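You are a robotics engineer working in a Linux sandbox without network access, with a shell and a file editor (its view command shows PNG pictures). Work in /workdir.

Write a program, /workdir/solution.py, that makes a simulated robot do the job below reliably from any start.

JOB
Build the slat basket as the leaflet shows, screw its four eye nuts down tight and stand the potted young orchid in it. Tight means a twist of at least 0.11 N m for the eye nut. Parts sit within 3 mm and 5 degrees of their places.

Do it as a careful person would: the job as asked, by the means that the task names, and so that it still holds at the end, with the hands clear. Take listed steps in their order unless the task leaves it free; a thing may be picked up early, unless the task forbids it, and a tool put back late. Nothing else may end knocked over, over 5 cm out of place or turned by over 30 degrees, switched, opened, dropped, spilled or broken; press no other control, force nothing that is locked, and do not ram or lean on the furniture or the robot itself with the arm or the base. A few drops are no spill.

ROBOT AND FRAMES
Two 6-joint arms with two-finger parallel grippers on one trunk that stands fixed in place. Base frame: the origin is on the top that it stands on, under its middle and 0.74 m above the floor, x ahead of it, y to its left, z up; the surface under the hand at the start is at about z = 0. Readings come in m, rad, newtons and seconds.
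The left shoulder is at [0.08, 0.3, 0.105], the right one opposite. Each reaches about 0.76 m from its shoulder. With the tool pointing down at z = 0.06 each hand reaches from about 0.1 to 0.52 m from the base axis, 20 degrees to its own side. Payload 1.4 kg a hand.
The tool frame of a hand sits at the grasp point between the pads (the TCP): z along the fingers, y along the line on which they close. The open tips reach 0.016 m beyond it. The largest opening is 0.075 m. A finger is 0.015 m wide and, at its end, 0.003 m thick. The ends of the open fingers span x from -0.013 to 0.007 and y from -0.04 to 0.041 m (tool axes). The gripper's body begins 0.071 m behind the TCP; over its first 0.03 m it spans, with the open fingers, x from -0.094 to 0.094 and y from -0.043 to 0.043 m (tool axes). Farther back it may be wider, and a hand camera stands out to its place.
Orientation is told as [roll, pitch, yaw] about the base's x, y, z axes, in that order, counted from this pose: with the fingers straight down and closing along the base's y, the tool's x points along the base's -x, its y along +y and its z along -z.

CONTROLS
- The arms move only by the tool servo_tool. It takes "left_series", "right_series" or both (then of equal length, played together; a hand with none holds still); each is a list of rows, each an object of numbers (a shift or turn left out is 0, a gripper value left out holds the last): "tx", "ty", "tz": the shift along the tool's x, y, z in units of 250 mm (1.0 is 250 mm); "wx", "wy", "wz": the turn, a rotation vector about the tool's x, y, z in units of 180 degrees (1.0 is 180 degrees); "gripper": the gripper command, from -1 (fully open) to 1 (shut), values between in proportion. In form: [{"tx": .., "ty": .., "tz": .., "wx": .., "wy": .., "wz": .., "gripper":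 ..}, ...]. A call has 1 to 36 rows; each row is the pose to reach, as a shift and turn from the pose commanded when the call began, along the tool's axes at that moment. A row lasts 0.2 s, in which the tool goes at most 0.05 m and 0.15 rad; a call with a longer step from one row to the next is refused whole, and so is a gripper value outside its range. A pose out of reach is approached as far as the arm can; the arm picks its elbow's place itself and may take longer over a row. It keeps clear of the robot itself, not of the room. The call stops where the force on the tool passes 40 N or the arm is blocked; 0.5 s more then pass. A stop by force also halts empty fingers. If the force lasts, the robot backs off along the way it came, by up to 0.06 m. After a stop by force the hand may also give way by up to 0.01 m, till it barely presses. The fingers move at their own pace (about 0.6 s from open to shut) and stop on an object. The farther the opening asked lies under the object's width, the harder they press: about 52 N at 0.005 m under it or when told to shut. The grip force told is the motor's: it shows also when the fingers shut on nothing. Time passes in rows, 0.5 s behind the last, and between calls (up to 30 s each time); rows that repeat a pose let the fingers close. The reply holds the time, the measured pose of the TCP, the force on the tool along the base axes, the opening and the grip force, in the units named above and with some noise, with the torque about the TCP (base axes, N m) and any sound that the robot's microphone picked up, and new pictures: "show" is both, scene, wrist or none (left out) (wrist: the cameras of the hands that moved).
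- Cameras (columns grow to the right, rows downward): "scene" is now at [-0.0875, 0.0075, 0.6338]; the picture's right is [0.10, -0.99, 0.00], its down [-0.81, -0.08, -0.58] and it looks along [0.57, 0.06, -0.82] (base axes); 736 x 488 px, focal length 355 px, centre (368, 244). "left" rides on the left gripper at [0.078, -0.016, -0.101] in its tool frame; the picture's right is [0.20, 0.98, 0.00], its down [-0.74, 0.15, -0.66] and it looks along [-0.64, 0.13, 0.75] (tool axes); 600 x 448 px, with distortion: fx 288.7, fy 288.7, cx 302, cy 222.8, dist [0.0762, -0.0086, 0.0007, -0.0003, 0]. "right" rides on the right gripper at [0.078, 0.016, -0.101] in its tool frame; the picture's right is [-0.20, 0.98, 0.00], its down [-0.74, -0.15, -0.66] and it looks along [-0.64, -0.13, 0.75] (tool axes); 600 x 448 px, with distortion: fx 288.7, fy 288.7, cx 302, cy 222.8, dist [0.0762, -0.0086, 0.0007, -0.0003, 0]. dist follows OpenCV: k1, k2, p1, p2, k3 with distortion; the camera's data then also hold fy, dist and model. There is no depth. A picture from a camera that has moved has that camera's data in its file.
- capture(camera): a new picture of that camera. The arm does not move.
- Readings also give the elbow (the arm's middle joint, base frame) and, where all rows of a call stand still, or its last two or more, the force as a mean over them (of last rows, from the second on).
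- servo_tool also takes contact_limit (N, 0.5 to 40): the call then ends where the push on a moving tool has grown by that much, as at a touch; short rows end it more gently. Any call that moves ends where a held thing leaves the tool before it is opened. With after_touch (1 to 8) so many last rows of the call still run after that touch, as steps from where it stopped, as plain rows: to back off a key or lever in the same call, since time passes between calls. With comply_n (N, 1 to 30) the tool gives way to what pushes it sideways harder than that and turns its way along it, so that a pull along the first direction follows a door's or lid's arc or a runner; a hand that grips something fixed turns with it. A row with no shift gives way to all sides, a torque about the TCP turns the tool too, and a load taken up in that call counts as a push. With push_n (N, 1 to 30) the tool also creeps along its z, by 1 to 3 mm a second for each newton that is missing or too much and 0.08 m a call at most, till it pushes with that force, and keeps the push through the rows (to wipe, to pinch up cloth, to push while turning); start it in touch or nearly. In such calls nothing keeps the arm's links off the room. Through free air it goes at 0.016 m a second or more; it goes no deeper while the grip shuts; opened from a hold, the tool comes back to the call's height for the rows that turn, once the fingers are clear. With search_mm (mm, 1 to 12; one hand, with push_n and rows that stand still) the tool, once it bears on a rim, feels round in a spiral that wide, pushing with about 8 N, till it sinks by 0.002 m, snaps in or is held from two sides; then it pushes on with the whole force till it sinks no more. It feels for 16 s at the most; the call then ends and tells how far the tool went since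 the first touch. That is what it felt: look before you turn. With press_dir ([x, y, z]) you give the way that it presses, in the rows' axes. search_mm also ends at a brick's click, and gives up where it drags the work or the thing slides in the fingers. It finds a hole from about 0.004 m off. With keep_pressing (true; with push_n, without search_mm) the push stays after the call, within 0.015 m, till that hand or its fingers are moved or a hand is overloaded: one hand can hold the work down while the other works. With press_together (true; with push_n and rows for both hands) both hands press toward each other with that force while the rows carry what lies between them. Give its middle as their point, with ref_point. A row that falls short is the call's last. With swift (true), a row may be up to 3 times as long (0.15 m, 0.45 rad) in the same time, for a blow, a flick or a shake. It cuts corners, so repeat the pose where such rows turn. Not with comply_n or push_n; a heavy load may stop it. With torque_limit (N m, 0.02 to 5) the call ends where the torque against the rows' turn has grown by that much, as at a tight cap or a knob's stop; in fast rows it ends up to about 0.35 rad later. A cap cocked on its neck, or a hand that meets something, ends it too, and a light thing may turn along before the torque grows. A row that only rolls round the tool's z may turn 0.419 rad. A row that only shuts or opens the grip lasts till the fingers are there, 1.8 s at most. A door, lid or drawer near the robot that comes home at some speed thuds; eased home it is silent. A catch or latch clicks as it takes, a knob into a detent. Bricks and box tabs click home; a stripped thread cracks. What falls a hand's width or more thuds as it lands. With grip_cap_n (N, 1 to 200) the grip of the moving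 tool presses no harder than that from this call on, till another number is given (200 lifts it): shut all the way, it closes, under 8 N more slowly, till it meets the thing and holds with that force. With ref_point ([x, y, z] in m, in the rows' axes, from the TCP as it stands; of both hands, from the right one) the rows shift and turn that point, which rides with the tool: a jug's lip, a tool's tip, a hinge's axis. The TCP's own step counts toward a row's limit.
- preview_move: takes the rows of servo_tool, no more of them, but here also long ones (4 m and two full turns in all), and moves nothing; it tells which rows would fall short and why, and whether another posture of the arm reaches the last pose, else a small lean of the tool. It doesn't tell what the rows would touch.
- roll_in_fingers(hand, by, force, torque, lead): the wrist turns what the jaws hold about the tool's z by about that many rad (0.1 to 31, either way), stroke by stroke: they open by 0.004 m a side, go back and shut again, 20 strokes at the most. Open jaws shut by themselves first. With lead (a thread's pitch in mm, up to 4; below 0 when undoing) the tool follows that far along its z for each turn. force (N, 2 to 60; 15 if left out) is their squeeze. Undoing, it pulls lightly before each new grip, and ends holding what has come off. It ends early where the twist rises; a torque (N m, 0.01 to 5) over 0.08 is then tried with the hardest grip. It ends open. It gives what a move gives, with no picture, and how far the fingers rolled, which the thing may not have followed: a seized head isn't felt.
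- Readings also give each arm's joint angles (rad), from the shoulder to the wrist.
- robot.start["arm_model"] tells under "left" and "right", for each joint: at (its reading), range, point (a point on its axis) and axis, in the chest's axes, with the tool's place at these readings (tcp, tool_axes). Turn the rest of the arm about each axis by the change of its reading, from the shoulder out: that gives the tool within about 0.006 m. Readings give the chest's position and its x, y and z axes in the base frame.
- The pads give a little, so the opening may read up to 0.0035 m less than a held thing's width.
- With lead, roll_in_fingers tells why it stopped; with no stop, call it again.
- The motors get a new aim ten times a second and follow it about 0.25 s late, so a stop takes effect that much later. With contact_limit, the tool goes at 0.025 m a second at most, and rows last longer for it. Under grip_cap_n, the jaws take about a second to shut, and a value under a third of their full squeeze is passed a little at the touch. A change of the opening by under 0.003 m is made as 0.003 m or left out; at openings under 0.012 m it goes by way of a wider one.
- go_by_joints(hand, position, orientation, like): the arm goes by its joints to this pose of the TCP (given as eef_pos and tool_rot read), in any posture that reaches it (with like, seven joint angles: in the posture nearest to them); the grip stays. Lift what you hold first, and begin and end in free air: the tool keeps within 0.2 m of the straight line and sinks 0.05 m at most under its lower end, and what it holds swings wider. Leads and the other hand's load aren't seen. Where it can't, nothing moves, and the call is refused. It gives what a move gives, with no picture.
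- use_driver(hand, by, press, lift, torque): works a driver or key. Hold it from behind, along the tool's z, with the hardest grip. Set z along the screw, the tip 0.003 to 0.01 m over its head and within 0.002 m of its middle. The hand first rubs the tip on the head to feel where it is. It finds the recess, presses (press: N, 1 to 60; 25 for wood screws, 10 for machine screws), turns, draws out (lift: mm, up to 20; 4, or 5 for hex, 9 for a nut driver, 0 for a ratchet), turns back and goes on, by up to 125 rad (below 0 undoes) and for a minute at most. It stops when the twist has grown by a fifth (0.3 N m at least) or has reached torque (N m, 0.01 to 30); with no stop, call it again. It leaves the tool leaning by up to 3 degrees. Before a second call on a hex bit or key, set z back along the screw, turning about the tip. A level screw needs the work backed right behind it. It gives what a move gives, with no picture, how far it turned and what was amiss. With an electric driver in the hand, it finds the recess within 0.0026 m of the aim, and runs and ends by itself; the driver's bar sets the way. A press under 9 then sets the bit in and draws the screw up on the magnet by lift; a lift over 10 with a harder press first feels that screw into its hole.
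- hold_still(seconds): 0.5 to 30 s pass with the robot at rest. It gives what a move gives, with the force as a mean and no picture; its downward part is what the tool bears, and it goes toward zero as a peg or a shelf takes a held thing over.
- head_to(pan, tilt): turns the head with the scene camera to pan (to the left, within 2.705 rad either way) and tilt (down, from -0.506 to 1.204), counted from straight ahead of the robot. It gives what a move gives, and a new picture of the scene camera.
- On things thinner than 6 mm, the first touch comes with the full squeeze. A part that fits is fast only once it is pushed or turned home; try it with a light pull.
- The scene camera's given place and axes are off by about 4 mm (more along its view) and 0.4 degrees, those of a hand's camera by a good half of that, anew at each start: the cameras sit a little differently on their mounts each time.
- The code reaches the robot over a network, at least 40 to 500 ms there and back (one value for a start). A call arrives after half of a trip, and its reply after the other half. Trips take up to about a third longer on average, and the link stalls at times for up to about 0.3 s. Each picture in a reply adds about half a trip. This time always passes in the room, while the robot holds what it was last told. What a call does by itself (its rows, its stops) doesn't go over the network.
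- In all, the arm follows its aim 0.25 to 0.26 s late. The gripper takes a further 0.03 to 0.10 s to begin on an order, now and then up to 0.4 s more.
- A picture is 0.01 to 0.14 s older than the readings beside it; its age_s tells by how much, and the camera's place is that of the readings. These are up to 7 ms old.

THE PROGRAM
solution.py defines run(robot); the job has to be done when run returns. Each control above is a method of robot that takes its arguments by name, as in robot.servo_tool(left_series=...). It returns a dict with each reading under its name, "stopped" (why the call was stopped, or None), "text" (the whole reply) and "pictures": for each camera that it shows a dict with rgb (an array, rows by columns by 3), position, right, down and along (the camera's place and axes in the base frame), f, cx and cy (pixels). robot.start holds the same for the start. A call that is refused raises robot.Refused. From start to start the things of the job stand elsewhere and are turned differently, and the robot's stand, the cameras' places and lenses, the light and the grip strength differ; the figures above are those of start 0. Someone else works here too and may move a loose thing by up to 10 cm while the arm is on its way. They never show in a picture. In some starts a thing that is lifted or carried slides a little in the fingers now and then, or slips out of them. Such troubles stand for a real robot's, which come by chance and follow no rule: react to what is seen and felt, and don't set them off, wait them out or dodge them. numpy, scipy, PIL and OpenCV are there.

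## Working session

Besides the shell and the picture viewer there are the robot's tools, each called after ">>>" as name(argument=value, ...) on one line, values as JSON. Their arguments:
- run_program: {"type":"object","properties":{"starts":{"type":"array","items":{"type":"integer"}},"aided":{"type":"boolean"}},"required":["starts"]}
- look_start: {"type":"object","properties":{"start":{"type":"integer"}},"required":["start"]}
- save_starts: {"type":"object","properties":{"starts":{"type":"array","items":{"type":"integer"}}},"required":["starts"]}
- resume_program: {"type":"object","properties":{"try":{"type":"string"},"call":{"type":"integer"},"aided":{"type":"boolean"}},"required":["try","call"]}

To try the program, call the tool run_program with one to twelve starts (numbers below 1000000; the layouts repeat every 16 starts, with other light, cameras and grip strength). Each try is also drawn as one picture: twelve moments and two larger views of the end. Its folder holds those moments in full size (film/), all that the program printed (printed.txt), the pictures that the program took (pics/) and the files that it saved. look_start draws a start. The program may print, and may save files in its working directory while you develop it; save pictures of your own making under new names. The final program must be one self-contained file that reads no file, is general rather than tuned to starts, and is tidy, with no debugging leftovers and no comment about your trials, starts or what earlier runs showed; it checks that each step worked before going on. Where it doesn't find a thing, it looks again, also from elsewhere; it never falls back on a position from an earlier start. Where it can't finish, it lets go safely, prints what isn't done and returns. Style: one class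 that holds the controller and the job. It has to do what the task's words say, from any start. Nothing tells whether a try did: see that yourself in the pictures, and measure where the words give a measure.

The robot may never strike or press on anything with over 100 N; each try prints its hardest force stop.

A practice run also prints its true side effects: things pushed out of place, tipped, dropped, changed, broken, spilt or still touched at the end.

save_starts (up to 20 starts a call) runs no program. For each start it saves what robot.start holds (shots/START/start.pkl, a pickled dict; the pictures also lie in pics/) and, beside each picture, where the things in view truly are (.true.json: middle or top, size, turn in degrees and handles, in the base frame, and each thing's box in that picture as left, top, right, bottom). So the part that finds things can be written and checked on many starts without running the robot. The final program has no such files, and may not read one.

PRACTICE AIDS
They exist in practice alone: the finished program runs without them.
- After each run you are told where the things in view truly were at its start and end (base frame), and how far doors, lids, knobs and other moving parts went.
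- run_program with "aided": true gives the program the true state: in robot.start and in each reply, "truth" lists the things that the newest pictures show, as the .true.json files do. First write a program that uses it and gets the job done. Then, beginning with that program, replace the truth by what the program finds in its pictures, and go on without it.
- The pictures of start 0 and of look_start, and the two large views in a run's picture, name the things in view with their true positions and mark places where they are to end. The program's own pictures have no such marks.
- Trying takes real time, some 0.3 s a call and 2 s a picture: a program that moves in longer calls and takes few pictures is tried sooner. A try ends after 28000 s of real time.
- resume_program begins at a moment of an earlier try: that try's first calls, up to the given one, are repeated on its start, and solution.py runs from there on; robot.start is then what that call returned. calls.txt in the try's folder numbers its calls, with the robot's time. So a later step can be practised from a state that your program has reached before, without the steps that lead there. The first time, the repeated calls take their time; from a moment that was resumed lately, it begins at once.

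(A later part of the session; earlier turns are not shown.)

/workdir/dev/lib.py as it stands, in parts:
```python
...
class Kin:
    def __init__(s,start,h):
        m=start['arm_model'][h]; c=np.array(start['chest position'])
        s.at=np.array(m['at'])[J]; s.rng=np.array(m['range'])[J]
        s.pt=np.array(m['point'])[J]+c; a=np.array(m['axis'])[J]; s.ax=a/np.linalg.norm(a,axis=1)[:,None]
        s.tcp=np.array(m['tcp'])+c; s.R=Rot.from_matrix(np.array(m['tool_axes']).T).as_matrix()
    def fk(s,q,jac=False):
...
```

View /workdir/tmp/o.png

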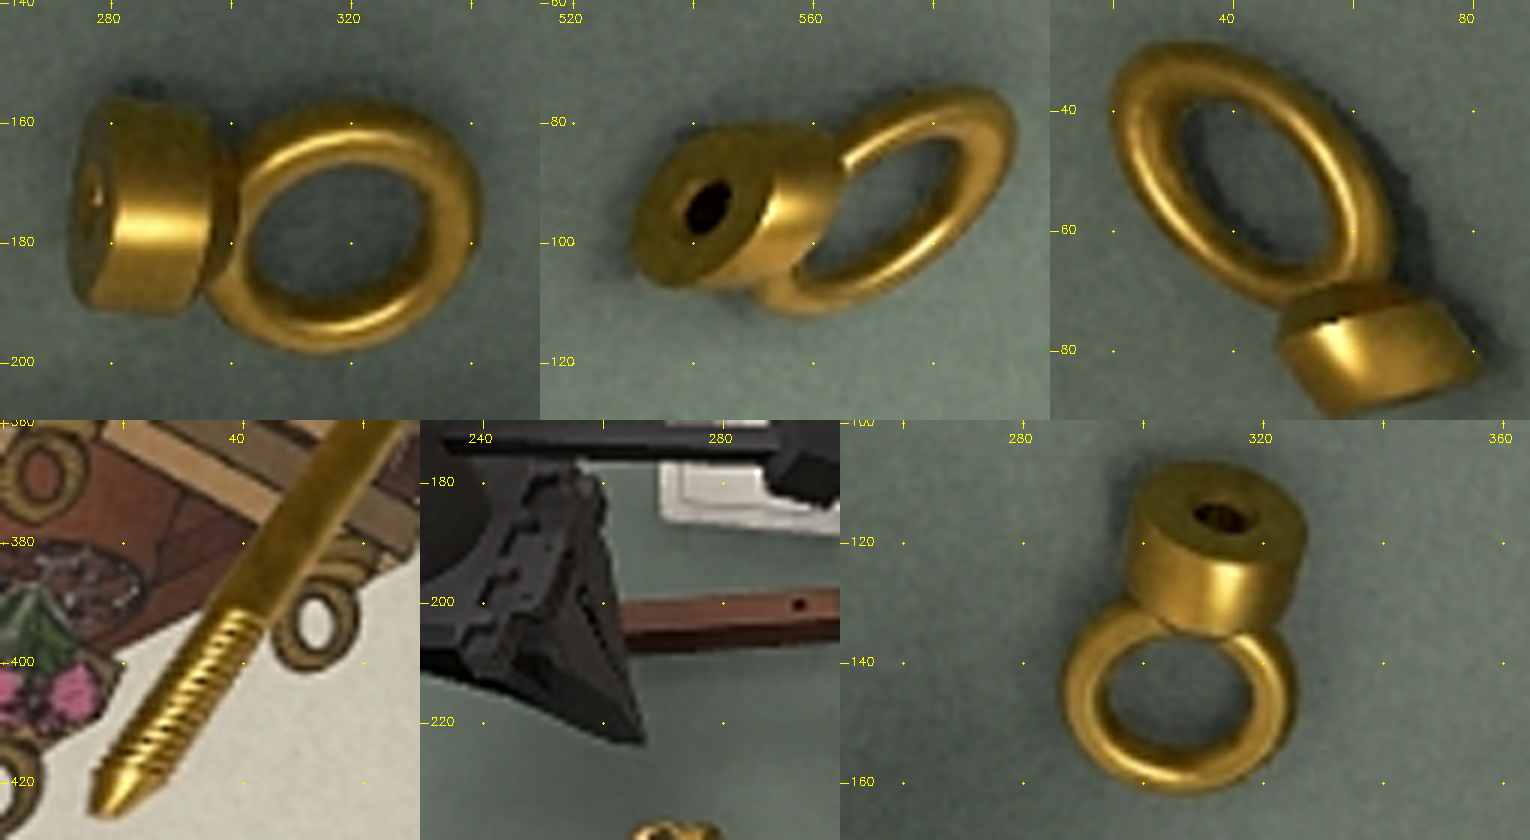

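```bash
cd /workdir; mkdir -p src; cat > src/a_geometry.py <<'E'
# ---------------------------------------------------------------- poses

def turn(vector):
    """Rotation matrix (or a stack of them) of a rotation vector."""
    return Rotation.from_rotvec(vector).as_matrix()


def rotvec(matrix):
    return Rotation.from_matrix(matrix).as_rotvec()


def about(axis, angle):
    """Rotation about the x, y or z axis (0, 1, 2); the angle may be an array."""
    angle = np.asarray(angle, float)
    i, j = (axis + 1) % 3, (axis + 2) % 3
    matrix = np.zeros(angle.shape + (3, 3))
    matrix[..., axis, axis] = 1
    matrix[..., i, i] = matrix[..., j, j] = np.cos(angle)
    matrix[..., j, i] = np.sin(angle)
    matrix[..., i, j] = -np.sin(angle)
    return matrix


def frame(rotation=EYE, origin=(0, 0, 0)):
    """4 x 4 pose (or a stack of them)."""
    rotation, origin = np.asarray(rotation, float), np.asarray(origin, float)
    pose = np.zeros(np.broadcast_shapes(rotation.shape[:-2], origin.shape[:-1]) + (4, 4))
    pose[..., :3, :3], pose[..., :3, 3], pose[..., 3, 3] = rotation, origin, 1
    return pose


def flat(x, y, yaw=0.0, z=0.0):
    return frame(about(2, yaw), (x, y, z))


def yaw_of(pose):
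    return np.arctan2(pose[1, 0], pose[0, 0])


def tilt_of(pose):
    return np.arccos(np.clip(pose[2, 2], -1, 1))


def wrap(angle, period=2 * np.pi):
    return (angle + period / 2) % period - period / 2


def unit(vectors):
    return vectors / np.maximum(norm(vectors, axis=-1, keepdims=True), 1e-12)


def place(pose, points):
    """Points given in a frame, in the frame's parent."""
    return np.asarray(points) @ np.swapaxes(pose[..., :3, :3], -1, -2) + (
        pose[..., None, :3, 3] if pose.ndim > 2 else pose[:3, 3])


def nudge(pose, step):
    """The pose turned about its own origin by step[:3] and shifted by step[3:] (base axes)."""
    step = np.asarray(step, float)
    return frame(turn(step[..., :3]) @ pose[:3, :3], pose[:3, 3] + step[..., 3:])


def offset(pose, target):
    """The step that nudges the pose onto the target."""
    return np.r_[rotvec(target[:3, :3] @ pose[:3, :3].T), target[:3, 3] - pose[:3, 3]]


def raised(pose, height):
    return frame(pose[:3, :3], pose[:3, 3] + height * UP)


def spread(tilt, yaw, side, height):
    """Covariance of a step, from its standard deviations."""
    return np.diag(np.square([tilt, tilt, yaw, side, side, height]))


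# ---------------------------------------------------------------- arms

def arm_geometry(start, hand):
    """Link vectors and joint ranges of an arm, with the same signs for both arms."""
    model = start['arm_model'][hand]
    used = [0, 1, 3, 4, 5, 6]
    axes = np.array(model['axis'])[used]
    sign = np.sign([axes[0, 2], 1, 1, 1, axes[4, 0], axes[5, 2]])
    zero = np.array([0, 0, 0, 0, np.pi / 2, 0])
    at = (np.array(model['at'])[used] - zero) * sign
    limits = np.sort((np.array(model['range'])[used] - zero[:, None]) * sign[:, None], axis=1)
    chest = np.array(start['chest position'])
    points = np.array(model['point'])[used] + chest
    wrist = points[5] + axes[5] * np.dot(points[4] - points[5], axes[5])
    base = points[0] * [1, 1, 0]
    chain = (np.array([points[1], points[2], points[3], wrist]) - base) @ about(2, at[0])
    pitch = np.cumsum(at[1:4])
    links = [chain[0]] + [(chain[i + 1] - chain[i]) @ about(1, pitch[i]) for i in range(3)]
    tool = np.array(model['tool_axes']) @ (np.array(model['tcp']) + chest - wrist)
    return SimpleNamespace(base=base, links=np.array(links) * [1, 0, 1], tool=tool, limits=limits)


def forward(arm, angles):
    """Tool pose and the places of shoulder, elbow, forearm's end and wrist."""
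    angles = np.asarray(angles, float)
    swing = about(2, angles[..., 0])
    pitch = np.cumsum(angles[..., 1:4], axis=-1)
    points = [arm.base + swing @ arm.links[0]]
    for i in range(3):
        points.append(points[-1] + swing @ about(1, pitch[..., i]) @ arm.links[i + 1])
    rotation = (swing @ about(1, pitch[..., 2] - np.pi) @ about(0, angles[..., 4])
                @ about(2, angles[..., 5]) @ DOWN)
    return frame(rotation, points[-1] + rotation @ arm.tool), np.stack(points, axis=-2)


def inverse(arm, pose):
    """Joint angles (elbow up) and their least distance from a limit; below 0 out of reach."""
    rotation = pose[..., :3, :3]
    wrist = pose[..., :3, 3] - rotation @ arm.tool - arm.base
    swing = np.arctan2(wrist[..., 1], wrist[..., 0])
    rest = about(2, -swing) @ rotation @ DOWN
    lean = -np.arcsin(np.clip(rest[..., 1, 2], -1, 1))
    roll = np.arctan2(rest[..., 1, 0], rest[..., 1, 1])
    pitch = np.arctan2(rest[..., 0, 2], rest[..., 2, 2]) + np.pi
    shoulder, upper, fore, last = arm.links[:, 0] + 1j * arm.links[:, 2]
    span = np.hypot(wrist[..., 0], wrist[..., 1]) + 1j * wrist[..., 2] - shoulder - last * np.exp(-1j * pitch)
    cosine = (abs(span) ** 2 - abs(upper) ** 2 - abs(fore) ** 2) / (2 * abs(upper) * abs(fore))
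    bend = np.arccos(np.clip(cosine, -1, 1))
    elbow = wrap(bend + np.angle(fore / upper) - np.pi / 2) + np.pi / 2
    lift = -np.angle(span / (upper + fore * np.exp(-1j * elbow)))
    angles = np.stack([swing, lift, elbow, wrap(pitch - lift - elbow), lean, roll], axis=-1)
    margin = np.minimum(angles - arm.limits[:, 0], arm.limits[:, 1] - angles).min(axis=-1)
    return angles, np.where(abs(cosine) < 0.95, margin, -1.0)


def true_angles(arm, angles, errors):
    """Where the joints are when the motors read these angles: zero errors and sag under weight."""
    tool, points = forward(arm, angles)
    hand = tool[..., :3, 3] - tool[..., :3, :3] @ arm.tool * 0.7
    outward = about(2, angles[..., 0])[..., :, 0]
    levers = np.einsum('...ij,...j->...i', hand[..., None, :] - points[..., :3, :], outward)
    true = angles + errors[:6]
    true[..., 1:4] += errors[6:9] * (levers - [0.3, 0.25, 0.0])
    true[..., 4] -= errors[9] * np.sin(angles[..., 4])
    return true


def camera_pose(arm, angles, errors):
    mount = nudge(arm.mount, errors[10:16])
    return forward(arm, true_angles(arm, angles, errors))[0] @ mount


# ---------------------------------------------------------------- shapes

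def solid(boxes=(), drums=(), hoops=(), holes=()):
    """A shape of boxes (middle, half size, colour), upright drums (x, y, bottom, top, radius,
    colour), hoops in the x-z plane (height, radius, wire radius, colour) and painted holes."""
    shape = SimpleNamespace(boxes=[(np.array(c, float), np.array(h, float), k) for c, h, k in boxes],
                            drums=list(drums), hoops=list(hoops))
    edges = [np.zeros((0, 12))]
    for middle, half, _ in shape.boxes:
        for a in range(3):
            b, c = (a + 1) % 3, (a + 2) % 3
            along = np.linspace(-1, 1, max(3, round(half[a] / 0.003))) * (half[a] - 0.003)
            for first, second in itertools.product((EYE[b], -EYE[b]), (EYE[c], -EYE[c])):
                points = middle + (first + second) * half + along[:, None] * EYE[a]
                edges.append(np.c_[points, np.tile(np.r_[EYE[a], first, second], (len(along), 1))])
    circles = [(x, y, z, r, face * UP, 1) for x, y, low, high, r, _ in drums if r > 0.005
               for z, face in ((low, -1), (high, 1))]
    circles += [(x, y, z, r, face * UP, 0) for x, y, z, r, face in holes]
    for x, y, z, radius, face, wall in circles:
        ring = about(2, np.linspace(0, 2 * np.pi, 12 + int(radius / 0.0006), endpoint=False))
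        edges.append(np.c_[[x, y, z] + radius * ring[:, :, 0], ring[:, :, 1],
                           np.tile(face, (len(ring), 1)), ring[:, :, 0] * wall])
    wires = [np.zeros((0, 7))]
    for x, y, low, high, radius, _ in drums:
        heights = np.linspace(low + 0.001, high - 0.001, max(4, round((high - low) / 0.003)))
        wires.append([[x, y, z, 0, 0, 1, radius] for z in heights])
    shape.beads = []
    for height, radius, wire, colour in hoops:
        ring = about(1, np.linspace(0, 2 * np.pi, 40, endpoint=False))
        centres = height * UP + radius * ring[:, :, 0]
        wires.append(np.c_[centres, ring[:, :, 2], np.full(len(ring), wire)])
        shape.beads.append((centres, wire, colour))
    shape.edges, shape.wires = np.vstack(edges), np.vstack(wires)
    return shape


def cast(shape, eye, points):
    """For the rays from the eye through the points: how far each gets (1 at its point), and the
    colour that it meets."""
    rays = points - eye
    rays = np.where(abs(rays) < 1e-9, 1e-9, rays)
    reach, colours = np.full(len(rays), np.inf), np.full(len(rays), NOTHING)

    def meet(enter, leave, colour):
        nearer = (enter < leave) & (enter > 0) & (enter < reach)
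        reach[nearer], colours[nearer] = enter[nearer], colour

    for middle, half, colour in shape.boxes:
        ends = np.array([middle - half + SKIN - eye, middle + half - SKIN - eye])[:, None] / rays
        meet(ends.min(0).max(1), ends.max(0).min(1), colour)
    for x, y, low, high, radius, colour in shape.drums:
        to_axis, square = np.array([x, y]) - eye[:2], (rays[:, :2] ** 2).sum(1)
        nearest = rays[:, :2] @ to_axis / square
        half = np.sqrt(np.maximum(nearest ** 2 - (to_axis @ to_axis - (radius - SKIN) ** 2) / square, 0))
        ends = np.array([[low + SKIN - eye[2]], [high - SKIN - eye[2]]]) / rays[:, 2]
        meet(np.maximum(nearest - half, ends.min(0)), np.minimum(nearest + half, ends.max(0)), colour)
    for centres, radius, colour in shape.beads:
        square = (rays ** 2).sum(1)[:, None]
        nearest = rays @ (centres - eye).T / square
        half = nearest ** 2 - (((centres - eye) ** 2).sum(1) - (radius - SKIN) ** 2) / square
        meet(np.where(half > 0, nearest - np.sqrt(abs(half)), np.inf).min(1), np.inf, colour)
    return reach, colours


def outline(shape, eye):
    """Points and tangents of the edges and contours that can be seen from the eye."""
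    points, tangents, first, second = np.split(shape.edges, 4, axis=1)
    sight = unit(eye - points)
    facing = np.array([(sight * first).sum(1), (sight * second).sum(1)])
    sliver = (facing.min(0) < 0) & (facing.max(0) < 0.15) | (facing.min(0) > 0) & (facing.min(0) < 0.15)
    keep = (facing.max(0) > 0) & ~sliver
    centres, along, radius = shape.wires[:, :3], shape.wires[:, 3:6], shape.wires[:, 6:]
    across = np.cross(along, eye - centres)
    aside = radius / np.maximum(norm(across, axis=1, keepdims=True), radius)
    side, toward = unit(across) * np.sqrt(1 - aside ** 2), np.cross(unit(across), along) * aside
    points = np.vstack([points[keep], centres + radius * (toward + side), centres + radius * (toward - side)])
    tangents = np.vstack([tangents[keep], along, along])
    seen = cast(shape, eye, points)[0] > 0.998
    return points[seen], tangents[seen]


def slat_shape(colour):
    holes = [(side * PITCH / 2, 0, face * LAYER / 2, 0.003, face) for side in (-1, 1) for face in (-1, 1)]
    return solid([((0, 0, 0), (LENGTH / 2, WIDTH / 2, LAYER / 2), colour)], holes=holes)


def basket_shape(seats=(), nuts=()):
    """The floor with its rods, slats in the given seats and nuts at the given (rod, height)."""
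    half = np.array([LENGTH, WIDTH, LAYER]) / 2
    boxes = [((0, i * PITCH / 4, 1.5 * LAYER), half, PALE) for i in range(-2, 3)]
    for layer, side in [(-2, -1), (-2, 1), *seats]:
        boxes.append((seat_pose(layer, side)[:3, 3], half if layer % 2 else half[[1, 0, 2]], layer_colour(layer)))
    drums = [(x, y, 2 * LAYER, ROD_TOP - 0.002, 0.0024, BRASS) for x, y in RODS]
    drums += [(*RODS[rod], z, z + COLLAR_HEIGHT, COLLAR / 2, BRASS) for rod, z in nuts]
    return solid(boxes, drums)


def layer_colour(layer):
    return PALE if layer % 2 else DARK


def seat_pose(layer, side):
    """Where a slat belongs, in the floor's frame; layer 0 lies on the floor's boards."""
    z = (layer + 2.5) * LAYER
    return flat(0, side * PITCH / 2, 0, z) if layer % 2 else flat(side * PITCH / 2, 0, np.pi / 2, z)


def nut_shape():
    return solid(drums=[(0, 0, 0, COLLAR_HEIGHT, COLLAR / 2, BRASS)],
                 hoops=[(EYE_HEIGHT, EYE_RADIUS, EYE_WIRE, BRASS)], holes=[(0, 0, 0, 0.0026, -1)])
E
cat > src/b_vision.py <<'E'
# ---------------------------------------------------------------- pictures

def picture_pose(picture):
    axes = np.array([picture['right'], picture['down'], picture['along']]).T
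    return frame(Rotation.from_matrix(axes).as_matrix(), picture['position'])


def make_view(picture, pose):
    """A picture prepared for matching, with the camera's pose and lens."""
    rgb = np.asarray(picture['rgb'], np.float32)
    return SimpleNamespace(
        pose=pose, focal=np.array([picture['f'], picture.get('fy', picture['f'])]),
        centre=np.array([picture['cx'], picture['cy']]), lens=np.array(picture.get('dist', np.zeros(5)), float),
        rgb=rgb, tones=cv2.GaussianBlur(16 * np.sqrt(rgb), (0, 0), 0.7), colours=colour_maps(rgb),
        open=np.ones(rgb.shape[:2], np.uint8))


def colour_maps(rgb):
    """For each part colour, how well each pixel matches it (0 to 1), judged against the green top."""
    logs = np.log(cv2.GaussianBlur(rgb, (0, 0), 0.8) + 6)
    red, yellow = logs[..., 0] - logs[..., 1], logs[..., 1] - logs[..., 2]
    top = (red < np.percentile(red, 25)) & (logs[..., 1] > 3.3)
    if top.any():
        red, yellow = red - np.median(red[top]), yellow - np.median(yellow[top])

    def above(values, limit, softness):
        return np.clip((values - limit) / softness + 0.5, 0, 1)

    warm = above(red, 0.27, 0.1)
    brass = above(yellow - 0.5 * red, 0.36, 0.2) * above(red, 0.12, 0.1)
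    ruddy = above(red - yellow, 0.36, 0.12)
    maps = {PALE: warm * (1 - ruddy) * (1 - brass), DARK: warm * ruddy, BRASS: brass,
            CLAY: above(red, 0.55, 0.15) * above(yellow, 0.1, 0.1), NOTHING: 1 - np.maximum(warm, brass)}
    return np.stack([maps[k] for k in range(len(maps))]).astype(np.float32)


def project(view, points):
    """Pixels of points given in the base frame; far outside the picture where they are out of view."""
    local = (points - view.pose[:3, 3]) @ view.pose[:3, :3]
    depth = np.maximum(local[..., 2], 1e-3)
    x, y = np.clip(local[..., 0] / depth, -2, 2), np.clip(local[..., 1] / depth, -2, 2)
    k1, k2, p1, p2, k3 = view.lens
    r2 = np.minimum(x * x + y * y, 3)
    gain = 1 + r2 * (k1 + r2 * (k2 + r2 * k3))
    bent = np.stack([x * gain + 2 * p1 * x * y + p2 * (r2 + 2 * x * x),
                     y * gain + p1 * (r2 + 2 * y * y) + 2 * p2 * x * y], axis=-1)
    return bent * view.focal + view.centre


def sample(image, pixels):
    pixels = pixels.astype(np.float32)
    grid = pixels if pixels.ndim == 3 else pixels[:, None]
    values = cv2.remap(image, grid, None, cv2.INTER_LINEAR, borderMode=cv2.BORDER_CONSTANT)
    return values if pixels.ndim == 3 else values[:, 0]


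def cover(view, points, margin):
    """Mark the picture as hidden behind the convex body with these corners."""
    hull = cv2.convexHull(np.round(project(view, points)).astype(np.int32))
    cv2.fillConvexPoly(view.open, hull, 0)
    cv2.polylines(view.open, [hull], True, 0, 2 * margin + 1)


def in_sight(view, points, others=()):
    """Which points lie in the picture and are hidden neither by the robot nor by the other things."""
    pixels = project(view, points)
    height, width = view.open.shape
    seen = (pixels > 4).all(1) & (pixels < [width - 5, height - 5]).all(1) & (points[:, 2] > -0.02)
    seen &= sample(view.open, pixels) > 0
    for shape, pose in others:
        back = inv(pose)
        eye, local = place(back, view.pose[:3, 3]), place(back, points)
        for shift in 0.0015 * np.vstack([view.pose[:3, :2].T, -view.pose[:3, :2].T]) @ pose[:3, :3]:
            seen &= cast(shape, eye, local + shift)[0] > 1
    return seen


def probes(view, shape, pose, others=()):
    """Points (in the shape's frame) just either side of its edges, with the colour due there."""
    eye = place(inv(pose), view.pose[:3, 3])
    points, tangents = outline(shape, eye)
    reach = np.maximum(0.0018, 1.6 * norm(points - eye, axis=1, keepdims=True) / view.focal[0])
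    side = unit(np.cross(tangents, points - eye)) * reach
    points = np.vstack([points + side, points - side])
    points = points[in_sight(view, place(pose, points), others)]
    return points, cast(shape, eye, points)[1]


def colour_match(view, points, colours, poses):
    """For each pose, the mean over the due colours of how well the picture shows them."""
    pixels = project(view, place(poses, points))
    seen = sample(view.open, pixels)
    kinds = [k for k in np.unique(colours) if (colours == k).sum() > 3]
    weights = np.sqrt([(colours == k).sum() for k in kinds])
    scores = [np.where(seen[:, colours == k], sample(view.colours[k], pixels[:, colours == k]), 0.4).mean(1)
              for k in kinds]
    return weights @ np.array(scores) / weights.sum() if kinds else np.zeros(len(poses))


def rough_poses(view, shape, guess, covariance, others, rng):
    """A few poses near the guess at which the shape's colours match the picture best."""
    points, colours = probes(view, shape, guess, others)
    if len(points) < 20:
        return []
    few = rng.permutation(len(points))[:300]
    points, colours = points[few], colours[few]
    root = np.linalg.cholesky(covariance)

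    def merit(draws):
        return colour_match(view, points, colours, nudge(guess, draws @ root.T)) - 0.002 * (draws ** 2).sum(1)

    draws = 1.3 * rng.normal(size=(1200, 6))
    draws = draws[np.argsort(-merit(draws))[:60]]
    spots = project(view, place(nudge(guess, draws @ root.T), points[:20]))
    found, left = [], np.ones(len(draws), bool)
    while left.any() and len(found) < 3:
        best = np.argmax(left)
        left &= norm(spots - spots[best], axis=2).mean(1) > 6
        draw = draws[best]
        for size in (0.5, 0.3, 0.2, 0.1):
            near = draw + size * rng.normal(size=(120, 6)) * (np.arange(120) > 0)[:, None]
            draw = near[np.argmax(merit(near))]
        found.append(nudge(guess, root @ draw))
    return found


def find_edges(view, pixels, normals, radius):
    """Along each normal, the distance to the clearest colour step nearby and its strength."""
    steps = np.arange(-radius - 1, radius + 1.01, 0.5)
    line = pixels[:, None] + steps[None, :, None] * normals[:, None]
    along = (normals[:, ::-1] * [-1, 1])[:, None]
    profile = sum(sample(view.tones, line + k * along) for k in (-1, 0, 1)) / 3
    slope, steps = norm(profile[:, 2:] - profile[:, :-2], axis=2), steps[1:-1]
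    peaks = (slope[:, 1:-1] >= slope[:, :-2]) & (slope[:, 1:-1] >= slope[:, 2:])
    merit = peaks * np.sqrt(slope[:, 1:-1]) * np.exp(-0.5 * (steps[1:-1] / radius) ** 2)
    rows, best = np.arange(len(pixels)), merit.argmax(1) + 1
    before, at, after = slope[rows, best - 1], slope[rows, best], slope[rows, best + 1]
    fine = 0.25 * (before - after) / np.minimum(before - 2 * at + after, -1e-6)
    return steps[best] + np.clip(fine, -0.5, 0.5), at * peaks.any(1)


def refine(view, shape, pose, guess, covariance, others=(), radii=(5, 4, 3, 2, 2, 1.5, 1.5)):
    """Pull the shape's edges onto those of the picture, starting from the pose."""
    prior = inv(covariance)
    for radius in radii:
        points, tangents = outline(shape, place(inv(pose), view.pose[:3, 3]))
        points, tangents = place(pose, points), tangents @ pose[:3, :3].T
        seen = in_sight(view, points, others) & ((points[:, 2] > 0.004) | (not shape.boxes))
        if seen.sum() < 15:
            return None
        points, tangents = points[seen], tangents[seen]
        pixels = project(view, points)
        slopes = np.stack([project(view, points + 1e-5 * axis) - pixels for axis in EYE], axis=2) / 1e-5
        normals = unit(np.einsum('nij,nj->ni', slopes, tangents)[:, ::-1] * [1, -1])
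        gaps, strength = find_edges(view, pixels, normals, radius)
        push = np.einsum('ni,nij->nj', normals, slopes)
        rows = np.c_[np.cross(points - pose[:3, 3], push), push]
        trust = np.clip((strength - 1.5) / 6, 0, 1) / EDGE_NOISE ** 2
        step = np.zeros(6)
        for scale in (radius / 2, radius / 3, radius / 4):
            weights = trust / (1 + ((gaps - rows @ step) / scale) ** 2)
            information = rows.T @ (rows * weights[:, None])
            step = np.linalg.solve(information + prior, rows.T @ (weights * gaps) - prior @ offset(guess, pose))
        pose = nudge(pose, step)
    shift = offset(guess, pose)
    on_edge = (abs(gaps - rows @ step) < 0.7) & (strength > 2.5)
    colour = colour_match(view, *probes(view, shape, pose, others), pose[None])[0]
    return SimpleNamespace(pose=pose, information=information, count=len(points), edges=on_edge.mean(),
                           colour=colour, surprise=shift @ prior @ shift)


def locate(view, shape, guess, covariance, others=(), rough=True):
    """The best fit of the shape near the guess, or None if the picture doesn't show it there."""
    starts = [guess]
    if rough:
        starts += rough_poses(view, shape, guess, covariance, others, np.random.default_rng(0))
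    fits = [refine(view, shape, start, guess, covariance, others) for start in starts]
    fits = [fit for fit in fits if fit and fit.edges > 0.5 and fit.colour > 0.5 and fit.surprise < 60]
    return max(fits, key=lambda fit: fit.edges + fit.colour - 0.002 * fit.surprise, default=None)
E
cat > src/_head.py <<'E'
"""Build the slat basket, screw its eye nuts down and stand the orchid in it."""
import itertools
from types import SimpleNamespace

import cv2
import numpy as np
from numpy.linalg import inv, norm
from scipy.optimize import least_squares
from scipy.spatial.transform import Rotation

# The kit, in metres.
LENGTH, WIDTH, LAYER = 0.134, 0.016, 0.015
PITCH, ROD_TOP = 0.104, 0.097
RODS = np.array([(-1, -1), (-1, 1), (1, 1), (1, -1)]) * PITCH / 2
COLLAR, COLLAR_HEIGHT = 0.017, 0.009
EYE_HEIGHT, EYE_RADIUS, EYE_WIRE = 0.023, 0.0115, 0.0023
NOTHING, PALE, DARK, BRASS, CLAY = range(5)

EYE = np.eye(3)
UP = EYE[2]
DOWN = np.diag([-1.0, 1.0, -1.0])  # the tool pointing down and closing along y
SKIN = 0.0002  # shapes hide what lies this far inside their surface
EDGE_NOISE = 0.6  # pixels
E
cat > dev/build.py <<'E'
import glob,sys
def build(out='/workdir/dev/core.py'):
    fs=['/workdir/src/_head.py']+sorted(glob.glob('/workdir/src/[a-z]*.py'))
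    txt=''
    for f in fs:
        t=open(f).read().rstrip('\n')+'\n'
        txt+=('' if not txt else '\n' if t.startswith('    ') else '\n\n')+t
    open(out,'w').write(txt)
if __name__=='__main__': build(*sys.argv[1:])
E
cat > dev/dbg.py <<'E'
from core import *
import json, pickle
np.set_printoptions(suppress=True,linewidth=170,precision=4)
def load(f):
    d=json.load(open(f[:-4]+'.json')); d['rgb']=cv2.imread(f)[:,:,::-1].copy(); return d
def draw(view,items,scale=2,box=None,text=None):
    im=cv2.resize(np.clip(view.rgb[:,:,::-1],0,255).astype(np.uint8),None,fx=scale,fy=scale,interpolation=cv2.INTER_CUBIC)
    cs,_=cv2.findContours(cv2.resize(view.open,None,fx=scale,fy=scale,interpolation=cv2.INTER_NEAREST),cv2.RETR_LIST,cv2.CHAIN_APPROX_SIMPLE); cv2.drawContours(im,cs,-1,(255,128,0),1)
    for k,(shape,pose) in enumerate(items):
        P=place(pose,outline(shape,place(inv(pose),view.pose[:3,3]))[0])
        if len(P)==0: continue
        P=P[in_sight(view,P)] 
        for u in project(view,P): cv2.circle(im,tuple(np.round((u+0.5)*scale-0.5).astype(int)),1,[(255,0,255),(255,255,0),(0,0,255)][k%3],-1)
    if box is not None:
        x,y,w,h=[int(v*scale) for v in box]; im=cv2.copyMakeBorder(im,h,h,w,w,0)[y+h:y+2*h,x+w:x+2*w].copy()
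    if text: cv2.putText(im,text,(4,14),0,0.45,(0,255,255),1)
    return im
def grid(ims,cols,out='/workdir/tmp/o.png'):
    H=max(i.shape[0] for i in ims); W=max(i.shape[1] for i in ims); M=np.zeros(((len(ims)+cols-1)//cols*H,cols*W,3),np.uint8)
    for k,i in enumerate(ims): M[k//cols*H:k//cols*H+i.shape[0],k%cols*W:k%cols*W+i.shape[1]]=i
    cv2.imwrite(out,M)
def show(fit): return 'none' if fit is None else 'n%d e%.2f c%.2f s%.1f'%(fit.count,fit.edges,fit.colour,fit.surprise)
E
python3 dev/build.py; cat > tmp/nut.py <<'E'
import sys; sys.path.insert(0,'dev')
from dbg import *
import core, glob, time
st=pickle.load(open('shots/0/start.pkl','rb'))
for h in('left','right'):
    arm=arm_geometry(st,h); print(arm)
    T=frame(Rotation.from_euler('xyz',st[h+'_tool_rot']).as_matrix()@DOWN,st[h+'_eef_pos']); a,m=inverse(arm,T); print(a,m,st[h+'_joint angles'],offset(T,forward(arm,a)[0]))
p0,Rr,X=pickle.load(open('tmp/ba.pkl','rb'))
fs=sorted(glob.glob('runs/004_start0/pics/*_left.png'))[1:]
B=flat(0.397,0.096,np.radians(-83.7)); bs=basket_shape()
for f in fs[:4]:
    d=load(f); v=make_view(d,picture_pose(d)); t=time.time(); fit=locate(v,bs,B,spread(0.04,0.04,0.008,0.005)); print(show(fit),offset(B,fit.pose),round(time.time()-t,2))
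def lying(x,y,yaw): return flat(x,y,yaw,0.006)@frame(about(0,np.radians(103)))@frame(EYE,(0,0,-0.0185))
cases=[('runs/003_start0/pics/%03d_left.png'%i,lying(0.334,0.26,np.radians(179))) for i in(9,10,11,12)]+[('runs/004_start0/pics/016_left.png',lying(0.334,0.26,np.radians(179))),('runs/004_start0/pics/005_left.png',lying(0.227,-0.006,np.radians(-111)))]
views=[];poses=[]
for f,g in cases:
    d=load(f); v=make_view(d,picture_pose(d)); views.append(v)
    fit=locate(v,nut_shape(),g,spread(0.05,0.08,0.008,0.003)); print(show(fit)); poses.append(fit.pose if fit else g)
def mk(g): core.COLLAR_HEIGHT,core.EYE_HEIGHT,core.EYE_RADIUS,core.EYE_WIRE=g; return nut_shape()
def cost(g):
    s=mk(g); out=0
    for v,p in zip(views,poses):
        fit=refine(v,s,p,p,spread(0.1,0.1,0.01,0.01),radii=(3,2,2)); P,T=outline(s,place(inv(fit.pose),v.pose[:3,3])); P=place(fit.pose,P); u=project(v,P); n=unit((project(v,P+T@fit.pose[:3,:3].T*1e-5)-u)[:,::-1]*[1,-1])
        gp,stn=find_edges(v,u,n,2); out+=np.minimum(abs(gp),1).mean()
    return out/len(views)
from scipy.optimize import minimize
r=minimize(cost,[0.009,0.023,0.0115,0.0023],method='Nelder-Mead',options=dict(maxfev=150)); print(r.x*1000,r.fun)
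s=mk(r.x); ims=[]
for v,p in zip(views,poses):
    fit=refine(v,s,p,p,spread(0.1,0.1,0.01,0.01)); u=project(v,place(fit.pose,[0,0,0.018])); ims.append(draw(v,[(s,fit.pose)],5,(u[0]-45,u[1]-35,90,70),show(fit))); print(np.degrees(tilt_of(fit.pose)),place(fit.pose,[0,0,0.0185]))
grid(ims,3)
E
timeout 500 python3 tmp/nut.py
```

```text
namespace(base=array([0.0601, 0.2999, 0.    ]), links=array([[ 0.02  , -0.    ,  0.1049],
       [ 0.    , -0.    ,  0.264 ],
       [-0.0601,  0.    ,  0.2449],
       [-0.0001,  0.    ,  0.0741]]), tool=array([0.044 , 0.    , 0.1662]), limits=array([[-3.0194,  2.5831],
       [-1.5359,  2.0595],
       [ 0.0349,  3.0543],
       [-1.5359,  1.5359],
       [-1.5359,  1.5359],
       [-2.0595,  2.0595]]))
[-0.0041  0.4351  1.2678  1.4387 -0.003   0.0061] 0.09714600087072234 [0.003, 0.436, 0.0, 1.267, 1.44, 1.567, 0.005] [-0. -0. -0.  0.  0.  0.]
namespace(base=array([ 0.0601, -0.3001,  0.    ]), links=array([[ 0.02  ,  0.    ,  0.1049],
       [-0.    ,  0.    ,  0.264 ],
       [-0.06  , -0.    ,  0.245 ],
       [ 0.    ,  0.    ,  0.0741]]), tool=array([ 0.044 , -0.    ,  0.1663]), limits=array([[-2.5831,  3.0194],
       [-1.5359,  2.0595],
       [ 0.0349,  3.0543],
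       [-1.5359,  1.5359],
       [-1.5359,  1.5359],
       [-2.0595,  2.0595]]))
[ 0.0042  0.4332  1.2727  1.4357  0.004  -0.0062] 0.1001907565001996 [0.003, 0.435, 0.0, 1.272, 1.436, 1.567, 0.007] [ 0. -0. -0.  0.  0.  0.]
n452 e0.92 c0.72 s3.7 [ 0.045  -0.0051 -0.0448  0.007   0.0039  0.0017] 0.61
n443 e0.91 c0.74 s4.1 [ 0.0448 -0.0039 -0.0463  0.0075  0.0037  0.0032] 0.47
n549 e0.86 c0.69 s3.2 [ 0.0362 -0.0043 -0.0427  0.0066  0.006  -0.0001] 0.44
n520 e0.91 c0.75 s3.1 [ 0.038  -0.003  -0.0429  0.006   0.0054 -0.0006] 0.49
n133 e0.69 c0.91 s8.4
n132 e0.68 c0.91 s7.1
n133 e0.68 c0.90 s11.6
n130 e0.60 c0.94 s5.0
n122 e0.60 c0.90 s7.7
n114 e0.73 c0.97 s9.3
[ 8.3298 23.0697 10.6452  2.5997] 0.3994522616851355
101.90060164552979 [0.3371 0.2654 0.0024]
101.7635026912953 [0.3375 0.2642 0.0024]
101.82980768555207 [0.3361 0.2657 0.0027]
102.01044735329019 [0.3296 0.2642 0.0004]
101.57219399950523 [0.3476 0.2706 0.009 ]
102.02273702757677 [ 0.227   0.0009 -0.0077]
```

View /workdir/tmp/o.png

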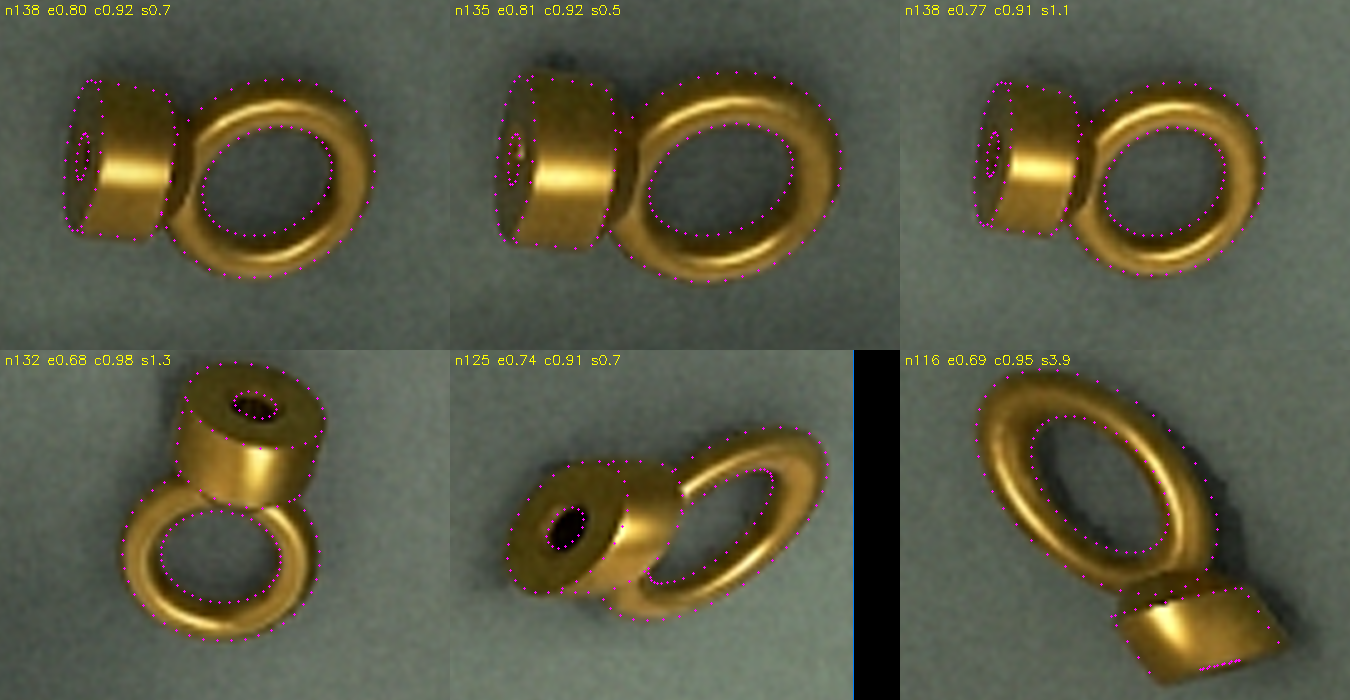

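```bash
cd /workdir; sed -i 's/^COLLAR, COLLAR_HEIGHT = .*/COLLAR, COLLAR_HEIGHT = 0.017, 0.0085/; s/^EYE_HEIGHT, EYE_RADIUS, EYE_WIRE = .*/EYE_HEIGHT, EYE_RADIUS, EYE_WIRE = 0.0232, 0.0108, 0.0025/' src/_head.py
cat >> src/_head.py <<'E'

# The hands, in the tool's frame.
HANDS = ('left', 'right')
WIDEST, TIP = 0.075, 0.016
FINGER = np.array([(0.006, 0, 0.0165), (0.006, 0.003, 0.0165), (-0.003, 0, 0.0165), (-0.003, 0.003, 0.0165),
                   (0.007, 0.006, -0.012), (-0.03, 0, -0.014), (0.007, 0.025, -0.05), (0.007, 0.025, -0.075),
                   (0.007, 0, -0.075), (-0.07, 0, -0.055), (-0.07, 0.025, -0.06), (-0.07, 0, -0.075)])
RAIL = np.array(list(itertools.product((-0.08, 0.007), (-0.05, 0.05), (-0.062, -0.1))))

# How far an arm may be from its readings: joint zeros, sag, camera mount (standard deviations),
# and the play of its joints from one pose to the next.
ERROR_SIZES = np.r_[[0.02] * 3, [0.04] * 3, [0.03] * 4, [0.004] * 3, [0.0016] * 3]
PLAY = np.array([0.0025, 0.001, 0.001, 0.002, 0.002, 0.002])
E
cat > src/m_arm.py <<'E'
class BasketBuilder:
    """Controls both arms and does the job."""

    def __init__(self, robot):
        self.robot = robot
        self.reply = robot.start
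        self.arms = {hand: self.describe_arm(hand) for hand in HANDS}
        self.basket = SimpleNamespace(pose=None, seats=[], nuts={}, stand=0)
        self.stands = []

    # ------------------------------------------------------------ readings and calibration

    def describe_arm(self, hand):
        arm = arm_geometry(self.robot.start, hand)
        arm.aim = self.read_pose(hand)
        arm.mount = inv(arm.aim) @ picture_pose(self.robot.start['pictures'][hand])
        arm.errors, arm.doubt = np.zeros(len(ERROR_SIZES)), np.diag(ERROR_SIZES ** 2)
        arm.sightings, arm.load = [], None
        return arm

    def call(self, control, **arguments):
        self.reply = getattr(self.robot, control)(**arguments)
        return self.reply

    def read_pose(self, hand):
        rotation = Rotation.from_euler('xyz', self.reply[hand + '_tool_rot']).as_matrix() @ DOWN
        return frame(rotation, self.reply[hand + '_eef_pos'])

    def angles(self, hand):
        arm = self.arms[hand]
        return true_angles(arm, inverse(arm, self.read_pose(hand))[0], arm.errors)

    def tool(self, hand):
        """Where the tool is, as far as the calibration tells."""
        return forward(self.arms[hand], self.angles(hand))[0]

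    def opening(self, hand):
        return self.reply[hand + '_grip_width']

    def motor_angles(self, hand, angles):
        """What the motors have to read for the joints to be at these angles."""
        arm = self.arms[hand]
        read = np.array(angles, float)
        for _ in range(3):
            read = read + angles - true_angles(arm, read, arm.errors)
        return read

    def look(self, hand):
        """The hand camera's view, from the last reply if that holds one."""
        if hand not in self.reply.get('pictures', {}):
            self.call('capture', camera=hand)
        arm, picture = self.arms[hand], self.reply['pictures'][hand]
        read = inverse(arm, picture_pose(picture) @ inv(arm.mount))[0]
        view = make_view(picture, camera_pose(arm, read, arm.errors))
        view.hand, view.read = hand, read
        view.tool = forward(arm, true_angles(arm, read, arm.errors))[0]
        for side in (-1, 1):
            finger = (FINGER + [0, self.opening(hand) / 2, 0]) * [1, side, 1]
            cover(view, place(view.tool, finger), 5)
        cover(view, place(view.tool, RAIL), 5)
        return view

    def seen_doubt(self, view, pose):
        """Covariance of where a thing of known pose appears, owing to the arm's errors and play."""
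        arm = self.arms[view.hand]
        relative = inv(view.pose) @ pose
        slopes = np.array([offset(pose, camera_pose(arm, view.read, arm.errors + 1e-4 * one) @ relative)
                           for one in np.eye(len(ERROR_SIZES))]).T / 1e-4
        play = slopes[:, :6] * PLAY
        return slopes @ arm.doubt @ slopes.T + play @ play.T + spread(0.001, 0.001, 0.0002, 0.0002)

    def calibrate(self, view, fit):
        """Take in a sighting of the basket; solve anew for the arm's errors and the basket's pose."""
        arm = self.arms[view.hand]
        doubt, arm.doubt = arm.doubt, 0 * arm.doubt
        noise = self.seen_doubt(view, fit.pose) + inv(fit.information + inv(spread(0.1, 0.1, 0.1, 0.1)))
        arm.doubt = doubt
        arm.sightings.append(SimpleNamespace(read=view.read, seen=inv(view.pose) @ fit.pose, stand=self.basket.stand,
                                             weight=np.linalg.cholesky(inv(noise)).T))
        stands = sorted({sighting.stand for sighting in arm.sightings})
        which = [stands.index(sighting.stand) for sighting in arm.sightings]
        read, seen, weight = (np.array([getattr(sighting, name) for sighting in arm.sightings])
                              for name in ('read', 'seen', 'weight'))
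        guesses, sizes = (np.array([self.stands[stand][k] for stand in stands]).ravel() for k in (0, 1))
        guesses, sizes = np.r_[0 * ERROR_SIZES, guesses], np.r_[ERROR_SIZES, sizes]
        count = len(ERROR_SIZES)

        def misfit(scaled):
            values = guesses + sizes * scaled
            poses = camera_pose(arm, read, values[:count]) @ seen
            due = values[count:].reshape(-1, 3)[which]
            steps = np.c_[rotvec(poses[:, :3, :3] @ about(2, -due[:, 2])), poses[:, :3, 3] - due * [1, 1, 0]]
            steps = np.einsum('nij,nj->ni', weight, steps)
            return np.r_[(steps / (1 + (steps ** 2).sum(1, keepdims=True) / 30) ** 0.25).ravel(), scaled]

        first = np.r_[arm.errors / ERROR_SIZES, np.zeros(len(sizes) - count)]
        result = least_squares(misfit, first, max_nfev=25)
        values = guesses + sizes * result.x
        arm.errors = values[:count]
        arm.doubt = (inv(result.jac.T @ result.jac) * np.outer(sizes, sizes))[:count, :count]
        self.basket.pose = flat(*values[count:].reshape(-1, 3)[which[-1]])

    def basket_stands_at(self, pose, side, yaw):
        """Note a new place of the basket, known to within these errors."""
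        self.basket.pose = flat(*pose[:2, 3], yaw_of(pose))
        self.basket.stand = len(self.stands)
        self.stands.append(([*pose[:2, 3], yaw_of(pose)], [side, side, yaw]))

    # ------------------------------------------------------------ moving

    def servo(self, hand, poses, opening=None, look=False, **options):
        """Play these poses (as the motors read them), one a row. True if nothing stopped the arm."""
        arm = self.arms[hand]
        for begin in range(0, len(poses), 36):
            part = poses[begin:begin + 36]
            rows = []
            for step in inv(arm.aim) @ np.array(part):
                values = np.r_[step[:3, 3] / 0.25, rotvec(step[:3, :3]) / np.pi]
                rows.append(dict(zip(('tx', 'ty', 'tz', 'wx', 'wy', 'wz'), values.tolist())))
                if opening is not None:
                    rows[-1]['gripper'] = float(np.clip(1 - 2 * opening / WIDEST, -1, 1))
            show = 'wrist' if look and begin + 36 >= len(poses) else 'none'
            reply = self.call('servo_tool', **{hand + '_series': rows}, show=show, **options)
            if reply['stopped'] or 'out of reach' in reply['text']:
                arm.aim = self.read_pose(hand)
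                return False
            arm.aim = part[-1]
        return True

    def rows_along(self, hand, angles, pace):
        """Rows through these joint angles, spaced by the pace (1 is the fastest)."""
        arm = self.arms[hand]
        read = np.vstack([inverse(arm, arm.aim)[0], self.motor_angles(hand, angles)[1:]])
        fine = np.vstack([np.linspace(a, b, 20, endpoint=False) for a, b in zip(read, read[1:])] + [read[-1:]])
        poses = forward(arm, fine)[0]
        turns = norm(rotvec(poses[1:, :3, :3] @ np.swapaxes(poses[:-1, :3, :3], 1, 2)), axis=1)
        effort = np.maximum(norm(np.diff(poses[:, :3, 3], axis=0), axis=1) / 0.045, turns / 0.135)
        effort = np.r_[0, np.cumsum(effort / pace + 1e-9)]
        marks = np.linspace(0, effort[-1], int(effort[-1]) + 2)[1:]
        return list(forward(arm, np.array([np.interp(marks, effort, joint) for joint in fine.T]).T)[0])

    def line(self, hand, goal, start=None):
        """Joint angles along the straight way to a pose, and their least distance from a limit."""
        start = self.tool(hand) if start is None else start
        step = offset(start, goal)
        count = 2 + int(max(norm(step[:3]) / 0.1, norm(step[3:]) / 0.01))
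        angles, margins = inverse(self.arms[hand], nudge(start, np.linspace(0, 1, count)[:, None] * step))
        return angles, margins[1:].min()

    def move(self, hand, goal, pace=0.5, wait=0, **options):
        """Go straight to a pose."""
        rows = self.rows_along(hand, self.line(hand, goal)[0], pace)
        return self.servo(hand, rows + rows[-1:] * wait, **options)
E
python3 dev/build.py
cat > dev/exp.py <<'E'
from dbg import *
import time, sys
def watchdog(sec):
    import threading, os, signal
    def boom(*a): raise TimeoutError('watchdog')
    try: signal.signal(signal.SIGALRM,boom); signal.alarm(int(sec))
    except Exception as e: print('no alarm',e)
    def kill():
        time.sleep(sec+20); print('watchdog kill'); sys.stdout.flush(); os._exit(3)
    threading.Thread(target=kill,daemon=True).start()
def down(x,y,z,yaw=0,tilt=0): return frame(about(2,yaw)@about(1,-tilt)@DOWN,(x,y,z))
class X(BasketBuilder):
    n=0
    def call(self,control,**kw):
        r=super().call(control,**kw); self.n+=1
        if r.get('truth'): self.truth=r['truth']
        with open('log.pkl','ab') as f: pickle.dump((self.n,control,{k:v for k,v in kw.items() if 'series' not in k},r),f)
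        return r
    def say(s,h,tag=''):
        L=s.reply; std=('time_s','left_','right_','chest','head pan')
        ex=[l for l in L['text'].split('\n') if not l.startswith(std) and 'joints allow' not in l]
        e=offset(s.arms[h].aim,s.read_pose(h))
        print(s.n,tag,'tool',(s.tool(h)[:3,3]*1000).round(1),'err',np.degrees(e[:3]).round(1),(e[3:]*1000).round(1),'F',L[h+'_force'],'T',L[h+'_wrist_torque'],'w',L[h+'_grip_width'],L[h+'_gripper_force'],'t',L['time_s'],ex or '')
    def tr(s,name): return [(t['centre'],t['yaw'],t['tilt'],{k:v for k,v in t.items() if k not in('name','centre','yaw','tilt','size','foot_top_z')}) for t in s.truth if name in t['name']]
    def dump(s,name): pickle.dump({k:v for k,v in s.__dict__.items() if k not in('robot','reply')},open(name,'wb'))
    @classmethod
    def resume(cls,robot,name):
        s=cls.__new__(cls); s.__dict__.update(pickle.load(open(name,'rb'))); s.robot=robot; s.reply=robot.start; return s
def readlog(f):
    out=[]
    with open(f,'rb') as g:
        for _ in range(100000):
            try: out.append(pickle.load(g))
            except EOFError: break
    return out
E
cat > solution.py <<'E'
import sys; sys.path.insert(0,'/workdir/dev')
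from exp import *
def run(robot):
    watchdog(400)
    s=X(robot); h='left'; arm=s.arms[h]
    t=[t for t in robot.start['truth'] if 'floor' in t['name']][0]
    s.basket_stands_at(flat(*t['centre'][:2],np.radians(t['yaw'])),0.004,0.02); B=s.basket.pose; bs=basket_shape()
    az=np.arctan2(*(B[:2,3]-arm.base[:2])[::-1])
    for yaw,tilt,back,z in[(0,0.2,-0.03,0.16),(1.3,0.0,-0.02,0.14),(0.6,0.5,0.0,0.17),(-0.5,0.5,0.0,0.17),(-1.3,0.0,-0.02,0.14),(0,0.6,0.02,0.14),(0,0,-0.02,0.13)]:
        g=down(B[0,3]-back*np.cos(az+yaw),B[1,3]-back*np.sin(az+yaw),z,az+yaw,tilt)
        if inverse(arm,g)[1]<0.03: print('skip'); continue
        s.move(h,g,pace=1,look=True,opening=0.075); s.say(h)
        v=s.look(h); fit=locate(v,bs,s.basket.pose,s.seen_doubt(v,B)+spread(0,0.02,0.004,0)); print(show(fit))
        if fit: print(offset(s.basket.pose,fit.pose)); s.calibrate(v,fit); print(np.degrees(arm.errors[:10]).round(2),arm.errors[10:],s.basket.pose[:2,3])
    print(np.degrees(np.sqrt(np.diag(arm.doubt))[:10]).round(2),np.sqrt(np.diag(arm.doubt))[10:])
    s.move(h,down(B[0,3],B[1,3],0.125,az),wait=2); s.say(h)
    p0=s.read_pose(h); a0=arm.aim.copy()
    for ax in range(3):
        out=[]
        for d in [0.5]*4+[-0.5]*8+[0.5]*4:
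            s.servo(h,[nudge(arm.aim,np.eye(6)[3+ax]*d/1000)]); e=offset(p0,s.read_pose(h))[3:]*1000
            out.append('%.1f:(%.1f %.1f %.1f)'%(offset(a0,arm.aim)[3+ax]*1000,*e))
        print(ax,' '.join(out))
    for k in range(3): s.servo(h,[arm.aim]*5); s.say(h,'hold')
    s.dump('state.pkl'); print('calls',s.n)
E
```

```text
(no output)
```

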